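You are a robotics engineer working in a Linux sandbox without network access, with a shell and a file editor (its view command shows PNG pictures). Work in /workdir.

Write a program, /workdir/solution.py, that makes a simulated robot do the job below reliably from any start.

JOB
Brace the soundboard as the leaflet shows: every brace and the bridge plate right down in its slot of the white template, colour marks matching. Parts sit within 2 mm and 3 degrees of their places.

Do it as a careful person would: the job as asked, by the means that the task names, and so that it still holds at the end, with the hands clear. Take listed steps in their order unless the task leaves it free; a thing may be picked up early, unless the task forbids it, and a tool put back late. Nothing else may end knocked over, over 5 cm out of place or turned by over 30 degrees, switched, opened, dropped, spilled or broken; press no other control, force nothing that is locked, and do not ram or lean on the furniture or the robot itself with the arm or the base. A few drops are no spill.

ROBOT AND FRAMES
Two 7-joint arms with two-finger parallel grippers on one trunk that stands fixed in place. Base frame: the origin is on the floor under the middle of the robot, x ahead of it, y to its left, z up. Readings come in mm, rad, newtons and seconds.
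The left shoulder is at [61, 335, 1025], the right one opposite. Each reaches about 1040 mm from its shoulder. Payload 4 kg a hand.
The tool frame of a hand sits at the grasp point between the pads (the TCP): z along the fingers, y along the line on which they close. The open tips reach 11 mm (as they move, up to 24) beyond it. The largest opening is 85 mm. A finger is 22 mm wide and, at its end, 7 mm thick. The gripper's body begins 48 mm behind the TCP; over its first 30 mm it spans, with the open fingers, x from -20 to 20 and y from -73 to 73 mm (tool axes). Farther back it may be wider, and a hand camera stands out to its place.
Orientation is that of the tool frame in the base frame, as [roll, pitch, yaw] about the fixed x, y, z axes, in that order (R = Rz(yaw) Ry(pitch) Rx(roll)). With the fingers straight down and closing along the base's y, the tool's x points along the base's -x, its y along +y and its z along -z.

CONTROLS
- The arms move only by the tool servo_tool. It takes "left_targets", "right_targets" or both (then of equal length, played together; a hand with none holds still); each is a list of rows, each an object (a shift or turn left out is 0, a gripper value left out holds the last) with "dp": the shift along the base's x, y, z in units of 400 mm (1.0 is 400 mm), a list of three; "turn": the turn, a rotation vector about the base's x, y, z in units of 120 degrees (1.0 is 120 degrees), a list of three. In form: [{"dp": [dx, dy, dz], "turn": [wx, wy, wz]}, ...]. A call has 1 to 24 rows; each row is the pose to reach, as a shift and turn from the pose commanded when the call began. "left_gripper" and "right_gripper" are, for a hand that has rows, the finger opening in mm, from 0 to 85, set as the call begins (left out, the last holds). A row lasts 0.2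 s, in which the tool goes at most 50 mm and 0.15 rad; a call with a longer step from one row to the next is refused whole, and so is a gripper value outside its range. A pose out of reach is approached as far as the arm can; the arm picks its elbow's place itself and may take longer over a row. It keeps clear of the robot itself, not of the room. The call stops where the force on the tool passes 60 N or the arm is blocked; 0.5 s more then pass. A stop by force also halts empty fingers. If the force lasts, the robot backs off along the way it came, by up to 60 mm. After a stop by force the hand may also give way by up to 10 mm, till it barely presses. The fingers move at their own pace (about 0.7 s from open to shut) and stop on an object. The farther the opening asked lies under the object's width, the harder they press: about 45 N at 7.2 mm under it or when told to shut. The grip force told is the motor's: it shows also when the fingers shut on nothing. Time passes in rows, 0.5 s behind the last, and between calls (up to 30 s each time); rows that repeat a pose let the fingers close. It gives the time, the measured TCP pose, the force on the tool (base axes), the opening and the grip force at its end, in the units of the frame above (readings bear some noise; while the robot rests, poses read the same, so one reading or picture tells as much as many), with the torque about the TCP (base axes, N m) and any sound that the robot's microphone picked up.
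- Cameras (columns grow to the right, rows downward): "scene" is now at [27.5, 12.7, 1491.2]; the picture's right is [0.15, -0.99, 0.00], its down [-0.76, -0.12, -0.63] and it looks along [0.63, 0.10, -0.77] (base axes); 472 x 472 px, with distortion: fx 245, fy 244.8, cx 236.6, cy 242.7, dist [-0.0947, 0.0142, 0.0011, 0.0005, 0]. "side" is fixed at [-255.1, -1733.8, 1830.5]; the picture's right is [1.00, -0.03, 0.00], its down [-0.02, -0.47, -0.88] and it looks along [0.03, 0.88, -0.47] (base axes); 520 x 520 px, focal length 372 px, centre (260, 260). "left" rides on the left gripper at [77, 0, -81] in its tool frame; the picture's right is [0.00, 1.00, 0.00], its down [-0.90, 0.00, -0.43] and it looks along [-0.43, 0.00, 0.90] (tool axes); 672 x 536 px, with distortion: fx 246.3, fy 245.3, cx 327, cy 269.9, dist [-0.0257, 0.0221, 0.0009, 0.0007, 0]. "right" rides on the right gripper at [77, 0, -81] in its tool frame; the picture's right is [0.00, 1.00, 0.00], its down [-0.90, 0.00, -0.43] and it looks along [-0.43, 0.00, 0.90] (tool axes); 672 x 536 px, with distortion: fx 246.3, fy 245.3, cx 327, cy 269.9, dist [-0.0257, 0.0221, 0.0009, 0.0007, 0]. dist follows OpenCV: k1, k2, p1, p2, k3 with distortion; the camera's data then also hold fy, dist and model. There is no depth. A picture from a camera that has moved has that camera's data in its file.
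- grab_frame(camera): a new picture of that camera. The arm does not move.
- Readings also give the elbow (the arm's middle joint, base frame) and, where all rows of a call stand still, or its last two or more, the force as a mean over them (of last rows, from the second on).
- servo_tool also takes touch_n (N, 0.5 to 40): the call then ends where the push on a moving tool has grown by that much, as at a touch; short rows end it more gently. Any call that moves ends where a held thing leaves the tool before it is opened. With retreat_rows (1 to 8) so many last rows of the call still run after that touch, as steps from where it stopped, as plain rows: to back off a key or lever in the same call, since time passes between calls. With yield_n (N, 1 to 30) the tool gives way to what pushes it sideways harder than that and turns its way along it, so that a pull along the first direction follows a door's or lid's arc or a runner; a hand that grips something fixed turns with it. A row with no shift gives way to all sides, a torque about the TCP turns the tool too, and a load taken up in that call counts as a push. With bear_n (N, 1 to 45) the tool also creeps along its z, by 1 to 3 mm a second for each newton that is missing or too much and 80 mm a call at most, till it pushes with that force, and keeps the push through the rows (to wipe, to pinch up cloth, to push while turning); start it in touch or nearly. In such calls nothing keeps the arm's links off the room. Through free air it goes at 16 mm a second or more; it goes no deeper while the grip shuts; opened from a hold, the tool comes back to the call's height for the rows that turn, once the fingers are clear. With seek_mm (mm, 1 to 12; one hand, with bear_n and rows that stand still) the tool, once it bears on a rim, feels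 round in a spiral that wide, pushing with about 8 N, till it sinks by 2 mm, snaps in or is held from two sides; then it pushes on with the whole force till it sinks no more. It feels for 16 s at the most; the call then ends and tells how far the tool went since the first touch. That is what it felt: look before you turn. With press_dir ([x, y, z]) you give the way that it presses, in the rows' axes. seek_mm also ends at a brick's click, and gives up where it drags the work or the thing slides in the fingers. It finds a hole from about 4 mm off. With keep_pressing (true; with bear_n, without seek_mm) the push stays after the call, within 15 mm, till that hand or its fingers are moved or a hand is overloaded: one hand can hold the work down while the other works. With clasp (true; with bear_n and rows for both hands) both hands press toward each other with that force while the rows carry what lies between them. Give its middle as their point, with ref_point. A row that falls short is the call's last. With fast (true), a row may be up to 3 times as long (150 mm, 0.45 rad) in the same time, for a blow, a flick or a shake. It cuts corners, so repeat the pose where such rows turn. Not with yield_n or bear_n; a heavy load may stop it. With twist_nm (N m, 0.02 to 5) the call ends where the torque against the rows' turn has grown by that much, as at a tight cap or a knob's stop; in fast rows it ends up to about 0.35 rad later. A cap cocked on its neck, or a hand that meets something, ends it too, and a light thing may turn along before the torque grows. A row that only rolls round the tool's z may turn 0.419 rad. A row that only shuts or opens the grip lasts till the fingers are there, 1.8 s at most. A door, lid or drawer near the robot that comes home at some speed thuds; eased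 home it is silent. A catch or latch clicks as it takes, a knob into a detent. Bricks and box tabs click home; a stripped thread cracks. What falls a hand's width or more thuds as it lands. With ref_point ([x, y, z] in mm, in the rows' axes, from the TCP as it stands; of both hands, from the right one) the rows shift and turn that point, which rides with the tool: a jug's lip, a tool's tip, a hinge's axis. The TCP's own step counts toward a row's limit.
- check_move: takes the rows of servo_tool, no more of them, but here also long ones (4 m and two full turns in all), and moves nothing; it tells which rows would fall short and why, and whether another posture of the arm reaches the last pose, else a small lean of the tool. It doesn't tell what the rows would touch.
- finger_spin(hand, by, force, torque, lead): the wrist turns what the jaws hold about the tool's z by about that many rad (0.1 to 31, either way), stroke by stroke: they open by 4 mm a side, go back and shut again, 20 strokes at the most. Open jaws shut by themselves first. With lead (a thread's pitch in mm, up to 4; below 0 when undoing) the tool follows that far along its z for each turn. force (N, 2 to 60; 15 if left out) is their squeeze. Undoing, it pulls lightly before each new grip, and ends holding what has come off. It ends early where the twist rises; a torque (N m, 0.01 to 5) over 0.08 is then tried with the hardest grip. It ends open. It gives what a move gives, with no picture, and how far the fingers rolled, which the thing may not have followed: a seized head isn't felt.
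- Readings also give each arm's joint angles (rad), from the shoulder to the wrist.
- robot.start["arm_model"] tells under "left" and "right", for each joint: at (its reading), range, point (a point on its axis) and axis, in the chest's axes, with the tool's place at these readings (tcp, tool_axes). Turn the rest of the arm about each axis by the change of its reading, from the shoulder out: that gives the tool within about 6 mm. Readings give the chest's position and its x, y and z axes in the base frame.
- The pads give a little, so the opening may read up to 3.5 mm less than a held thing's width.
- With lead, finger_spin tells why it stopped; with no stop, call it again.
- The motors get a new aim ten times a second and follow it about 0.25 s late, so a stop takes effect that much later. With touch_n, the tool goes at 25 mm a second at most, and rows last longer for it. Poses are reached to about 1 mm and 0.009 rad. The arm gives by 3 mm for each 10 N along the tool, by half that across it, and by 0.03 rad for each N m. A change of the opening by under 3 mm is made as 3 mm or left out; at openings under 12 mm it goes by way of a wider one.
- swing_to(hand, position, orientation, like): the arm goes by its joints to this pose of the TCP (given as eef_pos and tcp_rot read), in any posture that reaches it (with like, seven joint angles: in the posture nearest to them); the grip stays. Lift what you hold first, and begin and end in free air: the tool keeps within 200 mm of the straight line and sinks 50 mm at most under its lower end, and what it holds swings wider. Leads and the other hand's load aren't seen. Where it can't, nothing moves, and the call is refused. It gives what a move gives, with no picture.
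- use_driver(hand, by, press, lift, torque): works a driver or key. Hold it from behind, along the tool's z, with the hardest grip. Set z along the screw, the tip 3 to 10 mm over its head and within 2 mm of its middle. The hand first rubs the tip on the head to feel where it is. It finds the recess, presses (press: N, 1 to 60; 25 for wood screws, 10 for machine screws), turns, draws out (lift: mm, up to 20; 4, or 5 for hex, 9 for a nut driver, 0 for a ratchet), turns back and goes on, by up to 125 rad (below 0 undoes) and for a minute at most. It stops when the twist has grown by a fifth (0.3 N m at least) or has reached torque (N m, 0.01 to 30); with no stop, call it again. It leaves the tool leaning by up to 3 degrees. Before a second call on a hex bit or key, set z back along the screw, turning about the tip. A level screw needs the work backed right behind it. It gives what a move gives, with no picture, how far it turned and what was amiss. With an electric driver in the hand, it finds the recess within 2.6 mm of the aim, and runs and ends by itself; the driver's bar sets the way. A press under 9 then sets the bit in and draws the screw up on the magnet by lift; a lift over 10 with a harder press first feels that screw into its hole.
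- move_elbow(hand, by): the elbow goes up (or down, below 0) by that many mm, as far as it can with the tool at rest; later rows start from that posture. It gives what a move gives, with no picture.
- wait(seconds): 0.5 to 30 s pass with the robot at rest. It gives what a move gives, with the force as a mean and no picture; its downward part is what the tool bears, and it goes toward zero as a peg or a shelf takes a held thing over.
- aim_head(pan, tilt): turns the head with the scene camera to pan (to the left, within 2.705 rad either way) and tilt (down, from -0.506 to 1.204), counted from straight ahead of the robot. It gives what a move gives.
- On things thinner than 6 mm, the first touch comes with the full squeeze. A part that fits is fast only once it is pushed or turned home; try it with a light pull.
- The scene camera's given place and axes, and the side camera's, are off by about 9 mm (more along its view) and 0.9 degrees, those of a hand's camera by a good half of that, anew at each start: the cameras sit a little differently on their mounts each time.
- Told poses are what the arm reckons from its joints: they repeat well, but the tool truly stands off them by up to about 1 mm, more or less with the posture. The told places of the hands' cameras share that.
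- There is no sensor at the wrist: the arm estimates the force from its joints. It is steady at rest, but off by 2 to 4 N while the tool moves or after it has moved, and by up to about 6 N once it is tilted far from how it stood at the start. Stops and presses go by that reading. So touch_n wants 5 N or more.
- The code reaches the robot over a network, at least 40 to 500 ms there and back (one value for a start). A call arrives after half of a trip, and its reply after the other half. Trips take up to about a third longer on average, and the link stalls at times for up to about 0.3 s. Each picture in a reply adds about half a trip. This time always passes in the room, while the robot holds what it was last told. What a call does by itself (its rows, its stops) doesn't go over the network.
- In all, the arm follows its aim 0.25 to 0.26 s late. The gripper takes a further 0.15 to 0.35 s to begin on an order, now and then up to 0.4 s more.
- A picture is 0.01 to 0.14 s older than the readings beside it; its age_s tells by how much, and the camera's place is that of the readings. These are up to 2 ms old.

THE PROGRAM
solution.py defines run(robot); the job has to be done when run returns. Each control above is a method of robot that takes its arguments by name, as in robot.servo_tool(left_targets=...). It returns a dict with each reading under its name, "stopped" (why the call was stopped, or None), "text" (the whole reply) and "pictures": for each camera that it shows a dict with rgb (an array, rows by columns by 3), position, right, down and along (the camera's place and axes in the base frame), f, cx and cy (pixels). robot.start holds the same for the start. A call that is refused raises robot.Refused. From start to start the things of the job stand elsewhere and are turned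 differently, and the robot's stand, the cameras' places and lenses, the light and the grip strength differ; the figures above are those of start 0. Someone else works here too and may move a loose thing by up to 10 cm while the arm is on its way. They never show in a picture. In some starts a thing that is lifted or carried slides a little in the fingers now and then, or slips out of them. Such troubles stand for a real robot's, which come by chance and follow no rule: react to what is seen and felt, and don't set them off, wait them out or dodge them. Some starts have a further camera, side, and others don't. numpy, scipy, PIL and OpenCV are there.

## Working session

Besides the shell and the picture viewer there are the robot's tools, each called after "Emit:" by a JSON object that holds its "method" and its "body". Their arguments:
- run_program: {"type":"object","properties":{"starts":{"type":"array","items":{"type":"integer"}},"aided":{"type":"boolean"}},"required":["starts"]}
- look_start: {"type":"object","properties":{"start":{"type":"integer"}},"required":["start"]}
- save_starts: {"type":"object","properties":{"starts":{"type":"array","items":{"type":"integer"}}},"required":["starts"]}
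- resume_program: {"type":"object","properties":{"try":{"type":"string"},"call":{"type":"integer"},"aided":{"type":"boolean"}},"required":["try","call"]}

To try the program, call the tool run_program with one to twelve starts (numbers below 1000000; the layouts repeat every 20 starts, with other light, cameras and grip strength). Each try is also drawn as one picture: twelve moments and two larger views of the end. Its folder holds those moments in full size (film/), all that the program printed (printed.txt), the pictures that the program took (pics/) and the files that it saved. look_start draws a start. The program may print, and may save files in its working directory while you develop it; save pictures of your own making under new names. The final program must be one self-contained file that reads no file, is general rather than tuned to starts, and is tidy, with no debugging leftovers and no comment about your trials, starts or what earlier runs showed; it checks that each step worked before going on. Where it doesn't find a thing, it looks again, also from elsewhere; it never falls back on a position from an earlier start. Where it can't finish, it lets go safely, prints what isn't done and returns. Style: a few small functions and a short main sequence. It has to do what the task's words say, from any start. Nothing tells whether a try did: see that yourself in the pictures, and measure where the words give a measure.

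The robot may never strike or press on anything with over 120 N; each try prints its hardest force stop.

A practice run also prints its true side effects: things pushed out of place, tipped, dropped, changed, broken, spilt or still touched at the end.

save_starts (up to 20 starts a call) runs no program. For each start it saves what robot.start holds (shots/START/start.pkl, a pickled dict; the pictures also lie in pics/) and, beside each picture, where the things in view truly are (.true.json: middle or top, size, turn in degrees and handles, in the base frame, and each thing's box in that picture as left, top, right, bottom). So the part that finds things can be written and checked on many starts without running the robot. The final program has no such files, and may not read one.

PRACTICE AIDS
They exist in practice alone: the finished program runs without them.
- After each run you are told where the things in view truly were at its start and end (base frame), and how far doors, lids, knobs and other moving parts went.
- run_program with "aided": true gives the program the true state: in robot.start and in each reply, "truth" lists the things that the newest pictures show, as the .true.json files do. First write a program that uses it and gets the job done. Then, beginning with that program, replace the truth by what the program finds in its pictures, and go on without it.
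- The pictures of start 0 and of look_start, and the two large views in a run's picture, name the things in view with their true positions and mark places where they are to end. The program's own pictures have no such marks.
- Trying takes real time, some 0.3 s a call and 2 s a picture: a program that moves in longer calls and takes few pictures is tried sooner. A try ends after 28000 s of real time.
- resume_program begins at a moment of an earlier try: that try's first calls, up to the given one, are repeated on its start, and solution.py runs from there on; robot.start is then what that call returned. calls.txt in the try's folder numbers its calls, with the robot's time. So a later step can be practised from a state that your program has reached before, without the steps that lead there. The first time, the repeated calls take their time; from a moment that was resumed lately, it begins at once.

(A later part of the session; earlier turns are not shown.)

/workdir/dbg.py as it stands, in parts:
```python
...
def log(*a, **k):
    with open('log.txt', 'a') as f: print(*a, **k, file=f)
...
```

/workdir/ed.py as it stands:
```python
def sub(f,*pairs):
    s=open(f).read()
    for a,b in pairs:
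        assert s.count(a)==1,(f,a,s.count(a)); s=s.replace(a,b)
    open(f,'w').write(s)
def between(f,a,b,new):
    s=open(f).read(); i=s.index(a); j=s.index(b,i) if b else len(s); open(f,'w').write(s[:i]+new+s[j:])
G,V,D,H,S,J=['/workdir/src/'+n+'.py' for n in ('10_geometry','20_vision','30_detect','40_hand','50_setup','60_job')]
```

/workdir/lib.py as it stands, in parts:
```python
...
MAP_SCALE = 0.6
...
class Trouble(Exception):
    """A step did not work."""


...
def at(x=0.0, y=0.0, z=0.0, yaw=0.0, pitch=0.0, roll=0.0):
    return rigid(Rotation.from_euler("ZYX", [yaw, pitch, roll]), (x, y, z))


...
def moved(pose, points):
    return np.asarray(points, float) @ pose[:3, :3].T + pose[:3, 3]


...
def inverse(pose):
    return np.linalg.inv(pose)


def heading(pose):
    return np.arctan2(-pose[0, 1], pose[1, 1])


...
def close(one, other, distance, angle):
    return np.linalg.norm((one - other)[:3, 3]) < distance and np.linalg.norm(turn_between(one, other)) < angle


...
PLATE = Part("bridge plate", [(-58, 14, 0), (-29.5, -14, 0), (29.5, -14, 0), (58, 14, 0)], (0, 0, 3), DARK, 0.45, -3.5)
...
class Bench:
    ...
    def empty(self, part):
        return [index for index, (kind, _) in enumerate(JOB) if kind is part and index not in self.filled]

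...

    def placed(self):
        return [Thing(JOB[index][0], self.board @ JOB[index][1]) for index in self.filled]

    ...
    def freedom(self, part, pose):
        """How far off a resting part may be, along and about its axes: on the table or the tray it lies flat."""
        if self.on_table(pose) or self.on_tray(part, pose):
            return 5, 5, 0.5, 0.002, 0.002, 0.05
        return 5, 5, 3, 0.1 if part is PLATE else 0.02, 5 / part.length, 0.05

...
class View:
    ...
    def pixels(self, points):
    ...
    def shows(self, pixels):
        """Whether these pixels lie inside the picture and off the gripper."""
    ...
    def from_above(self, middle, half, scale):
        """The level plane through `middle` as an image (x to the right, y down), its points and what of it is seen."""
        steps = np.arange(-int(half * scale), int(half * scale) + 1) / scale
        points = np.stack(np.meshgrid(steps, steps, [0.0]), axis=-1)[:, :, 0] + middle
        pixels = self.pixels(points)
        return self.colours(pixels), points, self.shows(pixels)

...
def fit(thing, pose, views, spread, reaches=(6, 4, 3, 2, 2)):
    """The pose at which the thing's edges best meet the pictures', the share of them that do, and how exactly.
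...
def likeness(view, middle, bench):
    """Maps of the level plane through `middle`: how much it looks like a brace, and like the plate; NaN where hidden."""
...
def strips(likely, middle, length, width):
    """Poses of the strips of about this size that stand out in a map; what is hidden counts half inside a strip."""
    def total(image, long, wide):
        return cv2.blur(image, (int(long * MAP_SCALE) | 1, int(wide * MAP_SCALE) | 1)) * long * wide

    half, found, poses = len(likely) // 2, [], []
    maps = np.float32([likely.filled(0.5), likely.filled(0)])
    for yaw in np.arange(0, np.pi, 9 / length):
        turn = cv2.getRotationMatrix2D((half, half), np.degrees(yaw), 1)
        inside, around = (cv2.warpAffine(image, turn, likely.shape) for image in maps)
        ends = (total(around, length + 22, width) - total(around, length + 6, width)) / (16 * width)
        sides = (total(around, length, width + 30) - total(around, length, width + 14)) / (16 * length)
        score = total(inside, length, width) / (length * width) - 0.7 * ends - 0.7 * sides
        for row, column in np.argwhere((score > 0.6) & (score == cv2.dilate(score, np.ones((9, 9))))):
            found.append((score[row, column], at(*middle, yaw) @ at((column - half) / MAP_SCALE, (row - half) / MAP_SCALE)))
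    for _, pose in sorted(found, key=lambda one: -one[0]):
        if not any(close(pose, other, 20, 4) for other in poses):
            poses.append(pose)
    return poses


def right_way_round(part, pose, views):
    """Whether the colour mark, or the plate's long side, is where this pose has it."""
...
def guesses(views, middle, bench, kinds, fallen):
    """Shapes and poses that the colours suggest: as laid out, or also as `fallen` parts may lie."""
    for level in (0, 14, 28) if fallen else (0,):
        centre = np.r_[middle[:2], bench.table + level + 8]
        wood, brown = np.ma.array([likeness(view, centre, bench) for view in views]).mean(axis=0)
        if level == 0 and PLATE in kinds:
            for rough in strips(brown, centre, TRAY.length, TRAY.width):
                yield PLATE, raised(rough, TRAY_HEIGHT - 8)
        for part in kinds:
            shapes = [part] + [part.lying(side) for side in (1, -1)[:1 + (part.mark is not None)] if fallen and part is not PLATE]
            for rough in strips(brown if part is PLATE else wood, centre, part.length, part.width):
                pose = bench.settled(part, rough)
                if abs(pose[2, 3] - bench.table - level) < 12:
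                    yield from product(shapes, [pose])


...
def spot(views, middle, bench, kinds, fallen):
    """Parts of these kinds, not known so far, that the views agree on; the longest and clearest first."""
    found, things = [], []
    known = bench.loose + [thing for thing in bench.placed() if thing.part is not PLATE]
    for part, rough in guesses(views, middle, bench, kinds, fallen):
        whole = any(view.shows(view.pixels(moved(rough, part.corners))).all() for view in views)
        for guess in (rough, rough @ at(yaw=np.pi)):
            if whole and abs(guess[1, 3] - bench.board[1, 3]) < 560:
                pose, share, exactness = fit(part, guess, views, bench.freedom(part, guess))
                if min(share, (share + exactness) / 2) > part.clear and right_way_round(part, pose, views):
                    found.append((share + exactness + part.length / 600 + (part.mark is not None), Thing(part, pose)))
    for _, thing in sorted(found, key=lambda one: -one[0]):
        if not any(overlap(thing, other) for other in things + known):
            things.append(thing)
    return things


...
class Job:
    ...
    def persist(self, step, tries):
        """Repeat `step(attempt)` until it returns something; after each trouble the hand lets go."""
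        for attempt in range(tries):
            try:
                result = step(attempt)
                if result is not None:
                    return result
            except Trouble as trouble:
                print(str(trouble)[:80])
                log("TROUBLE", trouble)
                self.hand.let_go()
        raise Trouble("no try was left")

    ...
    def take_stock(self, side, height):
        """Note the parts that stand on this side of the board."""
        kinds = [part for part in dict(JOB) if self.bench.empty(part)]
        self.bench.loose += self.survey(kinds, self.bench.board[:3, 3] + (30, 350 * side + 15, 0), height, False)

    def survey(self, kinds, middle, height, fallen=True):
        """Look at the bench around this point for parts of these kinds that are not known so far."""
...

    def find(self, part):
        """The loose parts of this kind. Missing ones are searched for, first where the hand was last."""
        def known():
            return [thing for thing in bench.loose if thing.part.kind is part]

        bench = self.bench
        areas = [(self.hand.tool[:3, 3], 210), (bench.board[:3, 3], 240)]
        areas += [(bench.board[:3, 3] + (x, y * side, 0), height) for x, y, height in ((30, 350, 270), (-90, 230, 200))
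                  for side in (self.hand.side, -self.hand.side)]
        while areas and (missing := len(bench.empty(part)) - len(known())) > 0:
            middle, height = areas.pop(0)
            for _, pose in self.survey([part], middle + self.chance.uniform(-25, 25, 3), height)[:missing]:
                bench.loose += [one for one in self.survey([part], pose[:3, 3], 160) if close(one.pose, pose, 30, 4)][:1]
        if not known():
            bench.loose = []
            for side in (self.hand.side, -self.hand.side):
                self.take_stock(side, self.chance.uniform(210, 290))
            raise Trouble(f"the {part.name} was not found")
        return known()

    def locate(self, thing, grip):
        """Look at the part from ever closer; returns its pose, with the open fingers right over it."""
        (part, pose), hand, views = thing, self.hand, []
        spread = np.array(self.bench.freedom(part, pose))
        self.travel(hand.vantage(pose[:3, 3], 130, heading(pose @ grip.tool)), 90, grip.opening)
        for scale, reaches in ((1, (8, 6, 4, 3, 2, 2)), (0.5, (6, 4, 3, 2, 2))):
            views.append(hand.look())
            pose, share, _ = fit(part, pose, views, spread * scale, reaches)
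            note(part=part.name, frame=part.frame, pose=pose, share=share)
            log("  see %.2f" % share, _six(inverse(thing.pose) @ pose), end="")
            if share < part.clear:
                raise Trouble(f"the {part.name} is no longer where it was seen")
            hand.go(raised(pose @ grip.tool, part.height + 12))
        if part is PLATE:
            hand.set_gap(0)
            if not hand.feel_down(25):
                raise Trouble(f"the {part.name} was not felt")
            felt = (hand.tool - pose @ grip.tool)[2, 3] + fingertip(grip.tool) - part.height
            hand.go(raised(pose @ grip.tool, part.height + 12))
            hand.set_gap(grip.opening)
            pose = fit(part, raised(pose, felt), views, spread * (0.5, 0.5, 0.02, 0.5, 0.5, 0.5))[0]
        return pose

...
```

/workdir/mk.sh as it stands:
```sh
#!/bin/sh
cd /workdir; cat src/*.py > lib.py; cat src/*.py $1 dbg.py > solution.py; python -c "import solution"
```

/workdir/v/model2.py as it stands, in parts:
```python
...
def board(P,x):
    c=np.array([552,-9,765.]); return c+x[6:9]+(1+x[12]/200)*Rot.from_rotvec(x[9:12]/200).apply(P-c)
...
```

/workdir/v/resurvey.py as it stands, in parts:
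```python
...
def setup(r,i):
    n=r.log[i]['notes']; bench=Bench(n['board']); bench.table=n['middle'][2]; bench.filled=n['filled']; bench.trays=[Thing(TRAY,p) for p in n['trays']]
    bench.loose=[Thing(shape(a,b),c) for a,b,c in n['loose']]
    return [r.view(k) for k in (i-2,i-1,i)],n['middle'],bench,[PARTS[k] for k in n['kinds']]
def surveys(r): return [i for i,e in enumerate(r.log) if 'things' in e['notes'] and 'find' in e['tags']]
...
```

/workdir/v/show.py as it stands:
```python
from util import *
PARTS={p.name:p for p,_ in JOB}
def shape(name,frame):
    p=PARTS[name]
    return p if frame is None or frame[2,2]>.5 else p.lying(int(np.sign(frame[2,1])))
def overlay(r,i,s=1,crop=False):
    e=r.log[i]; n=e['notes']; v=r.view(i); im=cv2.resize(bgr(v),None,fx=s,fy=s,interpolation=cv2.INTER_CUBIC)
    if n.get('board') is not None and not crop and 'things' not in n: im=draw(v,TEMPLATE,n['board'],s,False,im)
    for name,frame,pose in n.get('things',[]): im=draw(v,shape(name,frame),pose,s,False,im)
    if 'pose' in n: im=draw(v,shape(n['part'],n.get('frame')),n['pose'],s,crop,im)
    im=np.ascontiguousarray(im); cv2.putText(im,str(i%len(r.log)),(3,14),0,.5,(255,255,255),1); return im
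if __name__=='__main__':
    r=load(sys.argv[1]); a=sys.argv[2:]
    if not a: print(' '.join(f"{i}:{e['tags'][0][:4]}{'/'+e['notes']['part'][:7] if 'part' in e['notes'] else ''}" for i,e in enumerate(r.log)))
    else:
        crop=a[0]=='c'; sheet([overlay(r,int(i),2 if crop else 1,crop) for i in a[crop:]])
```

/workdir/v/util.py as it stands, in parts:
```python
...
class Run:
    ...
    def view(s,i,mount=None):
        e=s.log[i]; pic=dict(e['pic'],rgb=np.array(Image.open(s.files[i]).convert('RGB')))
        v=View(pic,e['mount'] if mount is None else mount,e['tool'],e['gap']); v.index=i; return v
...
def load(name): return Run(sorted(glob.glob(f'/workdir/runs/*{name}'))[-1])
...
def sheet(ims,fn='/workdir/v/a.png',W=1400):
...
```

```bash
cd /workdir/v && cat > hunt.py <<'E'
from resurvey import *
def hunt(name,ks,where,R=170,sc=1.0,quiet=False):
    r=load(name); S=surveys(r); ims=[]
    for k in ks:
        i=S[k]; views,mid,bench,kinds=setup(r,i); print(name,'survey',k,i,mid.round())
        for part,rough in guesses(views,mid,bench,kinds,True):
            if np.linalg.norm(rough[:2,3]-where)>40: continue
            whole=any(v.shows(v.pixels(moved(rough,part.corners))).all() for v in views)
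            for g in (rough,rough@at(yaw=np.pi)):
                p,s,e=fit(part,g,views,bench.freedom(part,g))
                if not quiet or s>.4: print('  ','~' if part is not part.kind else ' ',g[:3,3].round(),'%.0f %.2f'%(np.degrees(heading(g)),g[2,0]),int(whole),int(right_way_round(part,p,views)),'%.2f %.2f'%(s,e),six(inverse(g)@p).round())
        c=np.r_[where,bench.table+36]; m=np.ma.array([likeness(v,c,bench) for v in views]).mean(axis=0).filled(0.3)[int(kinds[0] is PLATE)]
        h=int(R*MAP_SCALE); im=views[2].from_above(c,R,sc)[0][...,::-1]
        ims+=[im,cv2.resize(m[240-h:241+h,240-h:241+h]*255,im.shape[:2],interpolation=0)]
    return ims
if __name__=='__main__':
    sheet(hunt(sys.argv[1],eval(sys.argv[2]),eval(sys.argv[3])))
E
python - <<'E'
from hunt import *
ims=hunt('024_start41',[0,1],(490,76))
r=load('024_start46'); print([ (k,r.log[i]['notes']['kinds']) for k,i in enumerate(surveys(r))][:5])
ims+=hunt('024_start46',[2,3],(646,-29))+hunt('024_start55',[0,1],(565,-195))
sheet(ims)
E
```

```text
024_start41 survey 0 32 [460.  67. 740.]
     [487.  73. 777.] 50 -0.07 0 0 0.39 0.69 [ 5.  1.  2. 18. -3.  1.]
     [487.  73. 777.] -130 0.07 0 1 0.86 0.72 [ -4.  -1.   1. -19.   3.   0.]
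   ~ [487.  73. 777.] 50 -0.07 0 0 0.09 0.17 [  3.  -2.   1. -18.  -1.   0.]
   ~ [487.  73. 777.] -130 0.07 0 0 0.32 0.27 [  6.  -3.   7. -22.   1.   2.]
   ~ [487.  73. 777.] 50 -0.07 0 0 0.13 0.24 [-2.  2.  2. -2. -5.  1.]
   ~ [487.  73. 777.] -130 0.07 0 0 0.29 0.17 [-3.  2.  0. 23.  4.  0.]
     [507.  94. 776.] 52 -0.06 0 0 0.23 0.60 [  2.   2.   1.  22.  14. -31.]
     [507.  94. 776.] -128 0.06 0 0 0.29 0.61 [ -2.  -2.   1. -22. -14. -31.]
   ~ [507.  94. 776.] 52 -0.06 0 0 0.17 0.10 [  1.   1.   2.  -4.   1. -19.]
   ~ [507.  94. 776.] -128 0.06 0 0 0.27 0.19 [  1.  -3.   0.   1. -13. -34.]
   ~ [507.  94. 776.] 52 -0.06 0 0 0.15 0.13 [ -3.   2.  -2.   1.   2. -37.]
   ~ [507.  94. 776.] -128 0.06 0 0 0.19 0.11 [ -2.  -1.   0.   5.  -7. -20.]
024_start41 survey 1 35 [476.  87. 740.]
     [488.  73. 777.] 50 -0.07 1 0 0.71 0.71 [ 4.  1.  1.  5. -4. -0.]
     [488.  73. 777.] -130 0.07 1 1 0.84 0.75 [-4. -1.  1. -5.  4. -0.]
   ~ [488.  73. 777.] 50 -0.07 1 0 0.33 0.17 [  3.  -1.  -1. -23. -13.  -2.]
   ~ [488.  73. 777.] -130 0.07 1 0 0.23 0.27 [-0. -3.  7. -7.  0.  1.]
   ~ [488.  73. 777.] 50 -0.07 1 0 0.24 0.23 [1. 3. 6. 9. 1. 1.]
   ~ [488.  73. 777.] -130 0.07 1 0 0.37 0.21 [-5.  1. -1. 23. -6. -1.]
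     [508.  93. 776.] 52 -0.06 0 0 0.28 0.56 [  3.   3.   0.   9.  20. -32.]
     [508.  93. 776.] -128 0.06 0 0 0.28 0.56 [ -3.  -3.   0.  -9. -20. -32.]
   ~ [508.  93. 776.] 52 -0.06 0 0 0.09 0.11 [ -2.   2.  -1.  -6.  20. -28.]
   ~ [508.  93. 776.] -128 0.06 0 0 0.14 0.16 [ -1.  -4.  -2.   7.   3. -31.]
   ~ [508.  93. 776.] 52 -0.06 1 0 0.13 0.13 [  1.   3.  -4.  -2. -18. -26.]
   ~ [508.  93. 776.] -128 0.06 1 0 0.25 0.12 [ -3.  -2.   1.   3.   1. -26.]
[(0, ['red cross brace']), (1, ['red cross brace']), (2, ['blue cross brace']), (3, ['blue cross brace']), (4, ['blue cross brace'])]
024_start46 survey 2 46 [604. -42. 741.]
     [647. -24. 777.] 87 0.06 0 0 0.25 0.36 [ -1.   3.   5.  47. -17.  -9.]
     [647. -24. 777.] -93 -0.06 0 0 0.30 0.30 [  3.  -3.   4. -32.  23.  -7.]
   ~ [647. -24. 777.] 87 0.06 0 0 0.59 0.73 [ -4.   0.   2. -37. -14. -10.]
   ~ [647. -24. 777.] -93 -0.06 0 0 0.00 0.58 [  4.  -0.   2.  37.  11. -11.]
   ~ [647. -24. 777.] 87 0.06 0 0 0.05 0.57 [ -4.   0.   2. -37. -11. -11.]
   ~ [647. -24. 777.] -93 -0.06 0 1 0.90 0.77 [  4.  -0.   2.  37.  11. -10.]
     [645. -53. 775.] 85 0.07 0 0 0.02 0.17 [-0.  2.  3. 21. -2. 19.]
     [645. -53. 775.] -95 -0.07 0 0 0.11 0.14 [  2.  -2.   2. -17.  -8.  16.]
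   ~ [645. -53. 775.] 85 0.07 0 0 0.19 0.63 [ 11.   0.   2. -40.   1.  20.]
   ~ [645. -53. 775.] -95 -0.07 0 0 0.07 0.55 [-2. -0.  2. 38. -1. 21.]
   ~ [645. -53. 775.] 85 0.07 0 0 0.04 0.56 [  1.   0.   2. -37.   2.  21.]
   ~ [645. -53. 775.] -95 -0.07 0 0 0.10 0.60 [-7. -0.  2. 40. -1. 20.]
     [648.   3. 777.] 89 -0.06 0 0 0.14 0.30 [ -11.    3.    4.   28. -115.  -40.]
     [648.   3. 777.] -91 0.06 0 0 0.17 0.29 [ 10.  -3.   4. -26. 114. -40.]
   ~ [648.   3. 777.] 89 -0.06 0 0 0.20 0.61 [ -17.    1.    2.  -37. -115.  -45.]
   ~ [648.   3. 777.] -91 0.06 0 0 0.35 0.58 [ 13.  -1.   2.  38. 119. -46.]
   ~ [648.   3. 777.] 89 -0.06 0 0 0.31 0.58 [ -13.    1.    2.  -38. -120.  -45.]
   ~ [648.   3. 777.] -91 0.06 0 0 0.16 0.61 [ 17.  -1.   2.  38. 115. -45.]
024_start46 survey 3 49 [607.  22. 741.]
     [646. -25. 777.] 85 0.06 1 0 0.34 0.32 [ -4.   2.   3.  15. -18.  24.]
     [646. -25. 777.] -95 -0.06 1 0 0.38 0.32 [  4.  -2.   3. -11.  15.  24.]
   ~ [646. -25. 777.] 85 0.06 1 0 0.71 0.75 [ -4.  -0.   1. -45. -14.  20.]
   ~ [646. -25. 777.] -95 -0.06 1 0 0.01 0.52 [-2.  0.  2. 41. 13. 21.]
   ~ [646. -25. 777.] 85 0.06 1 0 0.00 0.52 [  6.  -0.   2. -41. -13.  21.]
   ~ [646. -25. 777.] -95 -0.06 1 1 0.92 0.78 [ 3.  0.  1. 44. 12. 20.]
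     [643. -56. 775.] 87 0.06 0 0 0.20 0.26 [  2.  -0.   2.   4. -18.  -7.]
     [643. -56. 775.] -93 -0.06 0 0 0.15 0.25 [-2.  0.  2. -5. 19. -7.]
   ~ [643. -56. 775.] 87 0.06 0 0 0.29 0.69 [ -8.  -2.   1. -43. -13. -10.]
   ~ [643. -56. 775.] -93 -0.06 0 0 0.06 0.55 [-1.  2.  1. 41. 10. -9.]
   ~ [643. -56. 775.] 87 0.06 0 0 0.06 0.57 [  1.  -2.   1. -41.  -9.  -9.]
   ~ [643. -56. 775.] -93 -0.06 0 0 0.11 0.65 [  5.   2.   1.  44.  14. -10.]
024_start55 survey 0 20 [ 584. -194.  740.]
024_start55 survey 1 23 [502. -21. 740.]
     [ 555. -198.  767.] 44 0.00 0 1 0.38 0.58 [-3. -6.  0. 23.  1. 45.]
     [ 555. -198.  767.] -136 0.00 0 0 0.33 0.47 [ -1.   5.   1. -19. -32.  31.]
```

View /workdir/v/a.png

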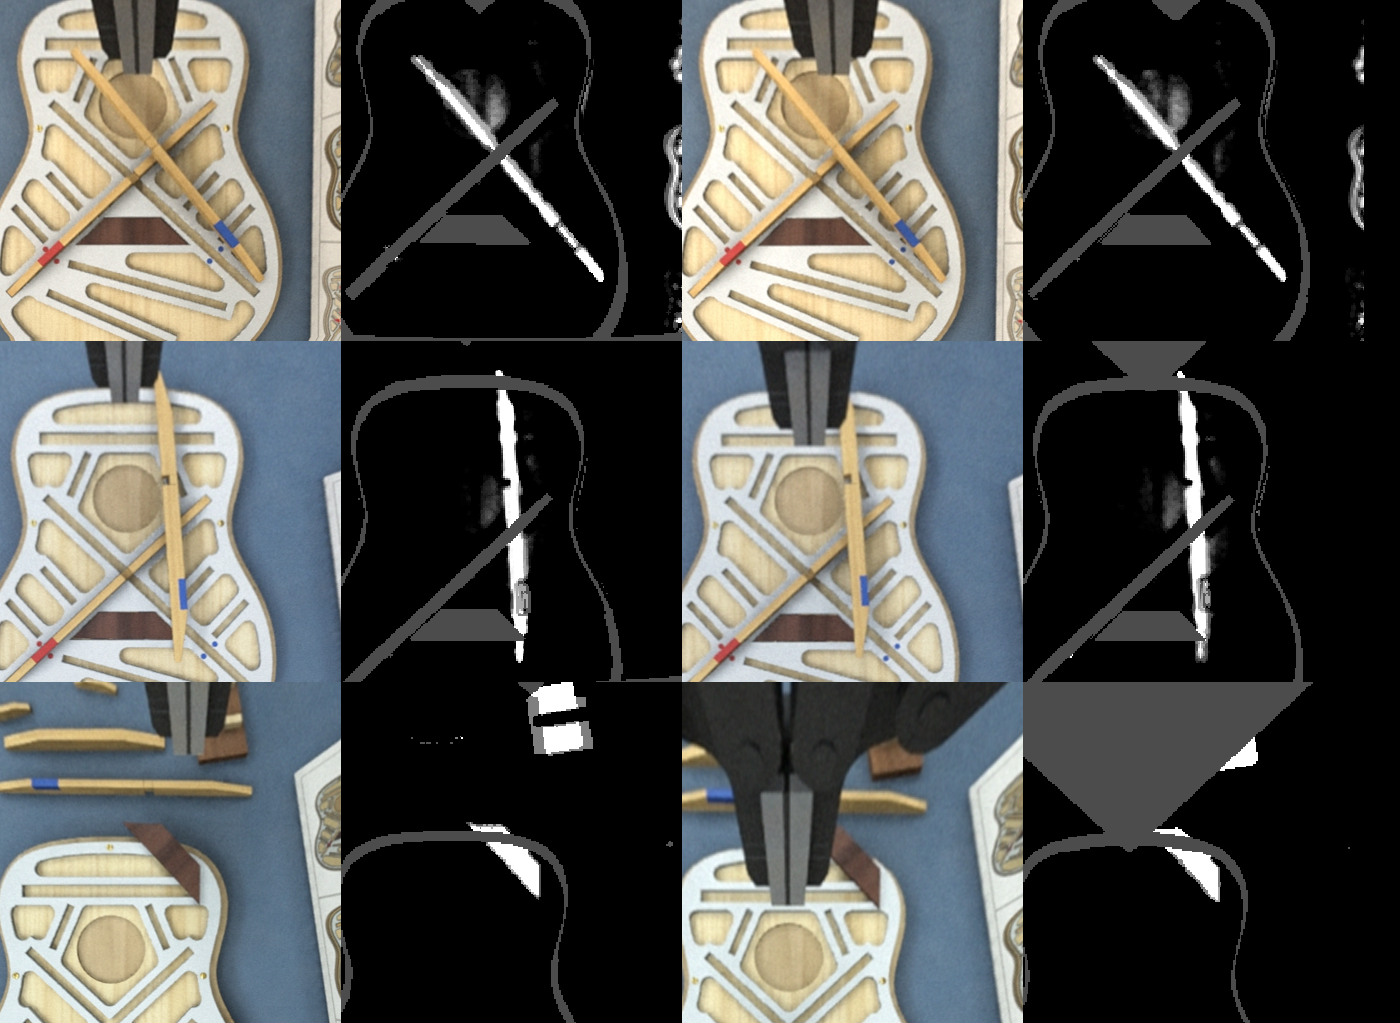

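```bash
cd /workdir && python - <<'E'
from ed import *
sub(D,('''        whole = any(view.shows(view.pixels(moved(rough, part.corners))).all() for view in views)
''','''        whole = np.any([view.shows(view.pixels(moved(rough, part.corners))) for view in views], axis=0).all()
'''),
('''            for rough in strips(brown if part is PLATE else wood, centre, part.length, part.width):
''','''            likely, length = (brown, 0.8 * part.length) if part is PLATE else (wood, part.length)
            for rough in strips(likely, centre, length, part.width):
'''),
('(score > 0.6)','(score > 0.57)'),
('''fit(part, guess, views, bench.freedom(part, guess))''','''fit(part, guess, views, bench.freedom(part, guess), (9, 6, 4, 3, 2, 2)[not fallen:])'''))
sub(G,('''    """A step did not work."""
''','''    """A step did not work; it is worth another try."""


class Stuck(Exception):
    """The job cannot be carried on."""
'''))
between(J,'    def find(','    def locate(','''    def search(self, part, count):
        """Look for that many more parts of this kind, first where the hand was last; a closer look confirms each."""
        bench, hand = self.bench, self.hand
        areas = [(hand.tool[:3, 3], 210), (bench.board[:3, 3], 260)]
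        areas += [(bench.board[:3, 3] + (x, y * side, 0), height) for x, y, height in ((30, 350, 270), (-90, 230, 220))
                  for side in (hand.side, -hand.side)]
        enough = len(bench.loose) + count
        for middle, height in areas:
            if len(bench.loose) < enough:
                for _, pose in self.survey([part], middle + self.chance.uniform(-25, 25, 3), height)[:count]:
                    closer = self.survey([part], pose[:3, 3], 140 + 0.4 * part.length)
                    bench.loose += [thing for thing in closer if close(thing.pose, pose, 30, 4)][:1]

    def find(self, part):
        """The loose parts of this kind; missing ones are searched for."""
        bench = self.bench
        for _ in range(3):
            self.search(part, len(bench.empty(part)) - len(bench.known(part)))
            if bench.known(part):
                return bench.known(part)
            bench.loose = []
            for side in (self.hand.side, -self.hand.side):
                self.take_stock(side, self.chance.uniform(210, 290))
        raise Stuck(f"the {part.name} was not found")

''')
sub(G,('''    def placed(self):''','''    def known(self, part):
        return [thing for thing in self.loose if thing.part.kind is part]

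    def placed(self):'''))
sub(J,('raise Trouble("no try was left")','raise Stuck("no try was left")'),
('''    except Trouble as trouble:
        left''','''    except (Trouble, Stuck) as trouble:
        left'''))
E
./mk.sh; cd v; cat > hunt.py <<'E'
from resurvey import *
def hunt(name,ks,where,R=170,sc=1.0,quiet=True,pics=True):
    r=load(name); S=surveys(r); ims=[]
    for k in ks:
        i=S[k]; views,mid,bench,kinds=setup(r,i); print(name,'survey',k,i,mid.round(),[(t.part.name[:5]+'~'*(t.part is not t.part.kind),t.pose[:3,3].round()) for t in spot(views,mid,bench,kinds,True)])
        if not pics: continue
        for part,rough in guesses(views,mid,bench,kinds,True):
            if np.linalg.norm(rough[:2,3]-where)>30: continue
            whole=np.any([v.shows(v.pixels(moved(rough,part.corners))) for v in views],axis=0).all()
            for g in (rough,rough@at(yaw=np.pi)):
                p,s,e=fit(part,g,views,bench.freedom(part,g),(9,6,4,3,2,2))
                if not quiet or s>.4: print('  ','~' if part is not part.kind else ' ',g[:3,3].round(),'%.0f %.2f'%(np.degrees(heading(g)),g[2,0]),int(whole),int(right_way_round(part,p,views)),'%.2f %.2f'%(s,e),six(inverse(g)@p).round())
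        c=np.r_[where,bench.table+36]; m=np.ma.array([likeness(v,c,bench) for v in views]).mean(axis=0).filled(0.3)[int(kinds[0] is PLATE)]
        h=int(R*MAP_SCALE); im=views[2].from_above(c,R,sc)[0][...,::-1]
        ims+=[im,cv2.resize(m[240-h:241+h,240-h:241+h]*255,im.shape[:2],interpolation=0)]
    return ims
if __name__=='__main__':
    sheet(hunt(sys.argv[1],eval(sys.argv[2]),eval(sys.argv[3]),*[eval(a) for a in sys.argv[4:]]))
E
time python - <<'E'
from hunt import *
hunt('024_start41',[0,1,2],(490,76),pics=False)
hunt('024_start46',[2,3,4],(646,-29),pics=False); hunt('024_start55',[0,1,2,4,5,8,9],(565,-195))
E
```

```text
024_start41 survey 0 32 [460.  67. 740.] [('blue ', array([489.,  76., 778.]))]
024_start41 survey 1 35 [476.  87. 740.] [('blue ', array([489.,  76., 778.]))]
024_start41 survey 2 38 [489.  76. 740.] [('blue ', array([490.,  76., 777.]))]
024_start46 survey 2 46 [604. -42. 741.] [('blue ~', array([646., -28., 779.]))]
024_start46 survey 3 49 [607.  22. 741.] [('blue ~', array([647., -28., 778.]))]
024_start46 survey 4 52 [647. -28. 741.] []
024_start55 survey 0 20 [ 584. -194.  740.] [('bridg', array([ 565., -195.,  767.]))]
     [ 564. -195.  767.] 44 0.00 1 1 0.93 0.76 [ -0.  -1.   0. -27.  -8.  39.]
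     [ 564. -195.  767.] -136 0.00 1 0 0.50 0.45 [-1.  1.  1.  6. -5. 41.]
024_start55 survey 1 23 [502. -21. 740.] []
     [ 563. -190.  767.] 44 0.00 0 1 0.94 0.86 [-2. -4.  2.  4. 45. 14.]
024_start55 survey 2 26 [ 511. -389.  740.] []
     [ 575. -181.  767.] 56 0.00 0 0 0.60 0.66 [ -10.   -1.   -0.  -39.   16. -147.]
     [ 575. -181.  767.] -124 0.00 0 1 0.45 0.51 [   8.    1.   -1.   -1.   -7. -108.]
024_start55 survey 4 32 [ 408. -272.  740.] [('bridg', array([ 565., -195.,  767.]))]
     [ 563. -196.  767.] 50 0.00 1 1 0.90 0.73 [  2.  -2.  -0.  10.   2. -56.]
     [ 563. -196.  767.] -130 0.00 1 0 0.44 0.48 [ -1.   2.  -0. -31.   3. -49.]
024_start55 survey 5 35 [ 565. -195.  740.] [('bridg', array([ 565., -196.,  767.]))]
     [ 567. -193.  767.] 50 0.00 1 1 0.90 0.76 [ -4.   0.   0.  14.   0. -56.]
024_start55 survey 8 42 [ 531. -353.  740.] [('blue ', array([ 509., -276.,  740.])), ('thick', array([ 466., -329.,  740.])), ('short', array([ 478., -393.,  740.])), ('short', array([ 380., -363.,  740.])), ('short', array([ 357., -433.,  740.]))]
024_start55 survey 9 45 [ 488. -442.  740.] []
real	1m36.223s
user	1m37.963s
sys	0m5.227s
```

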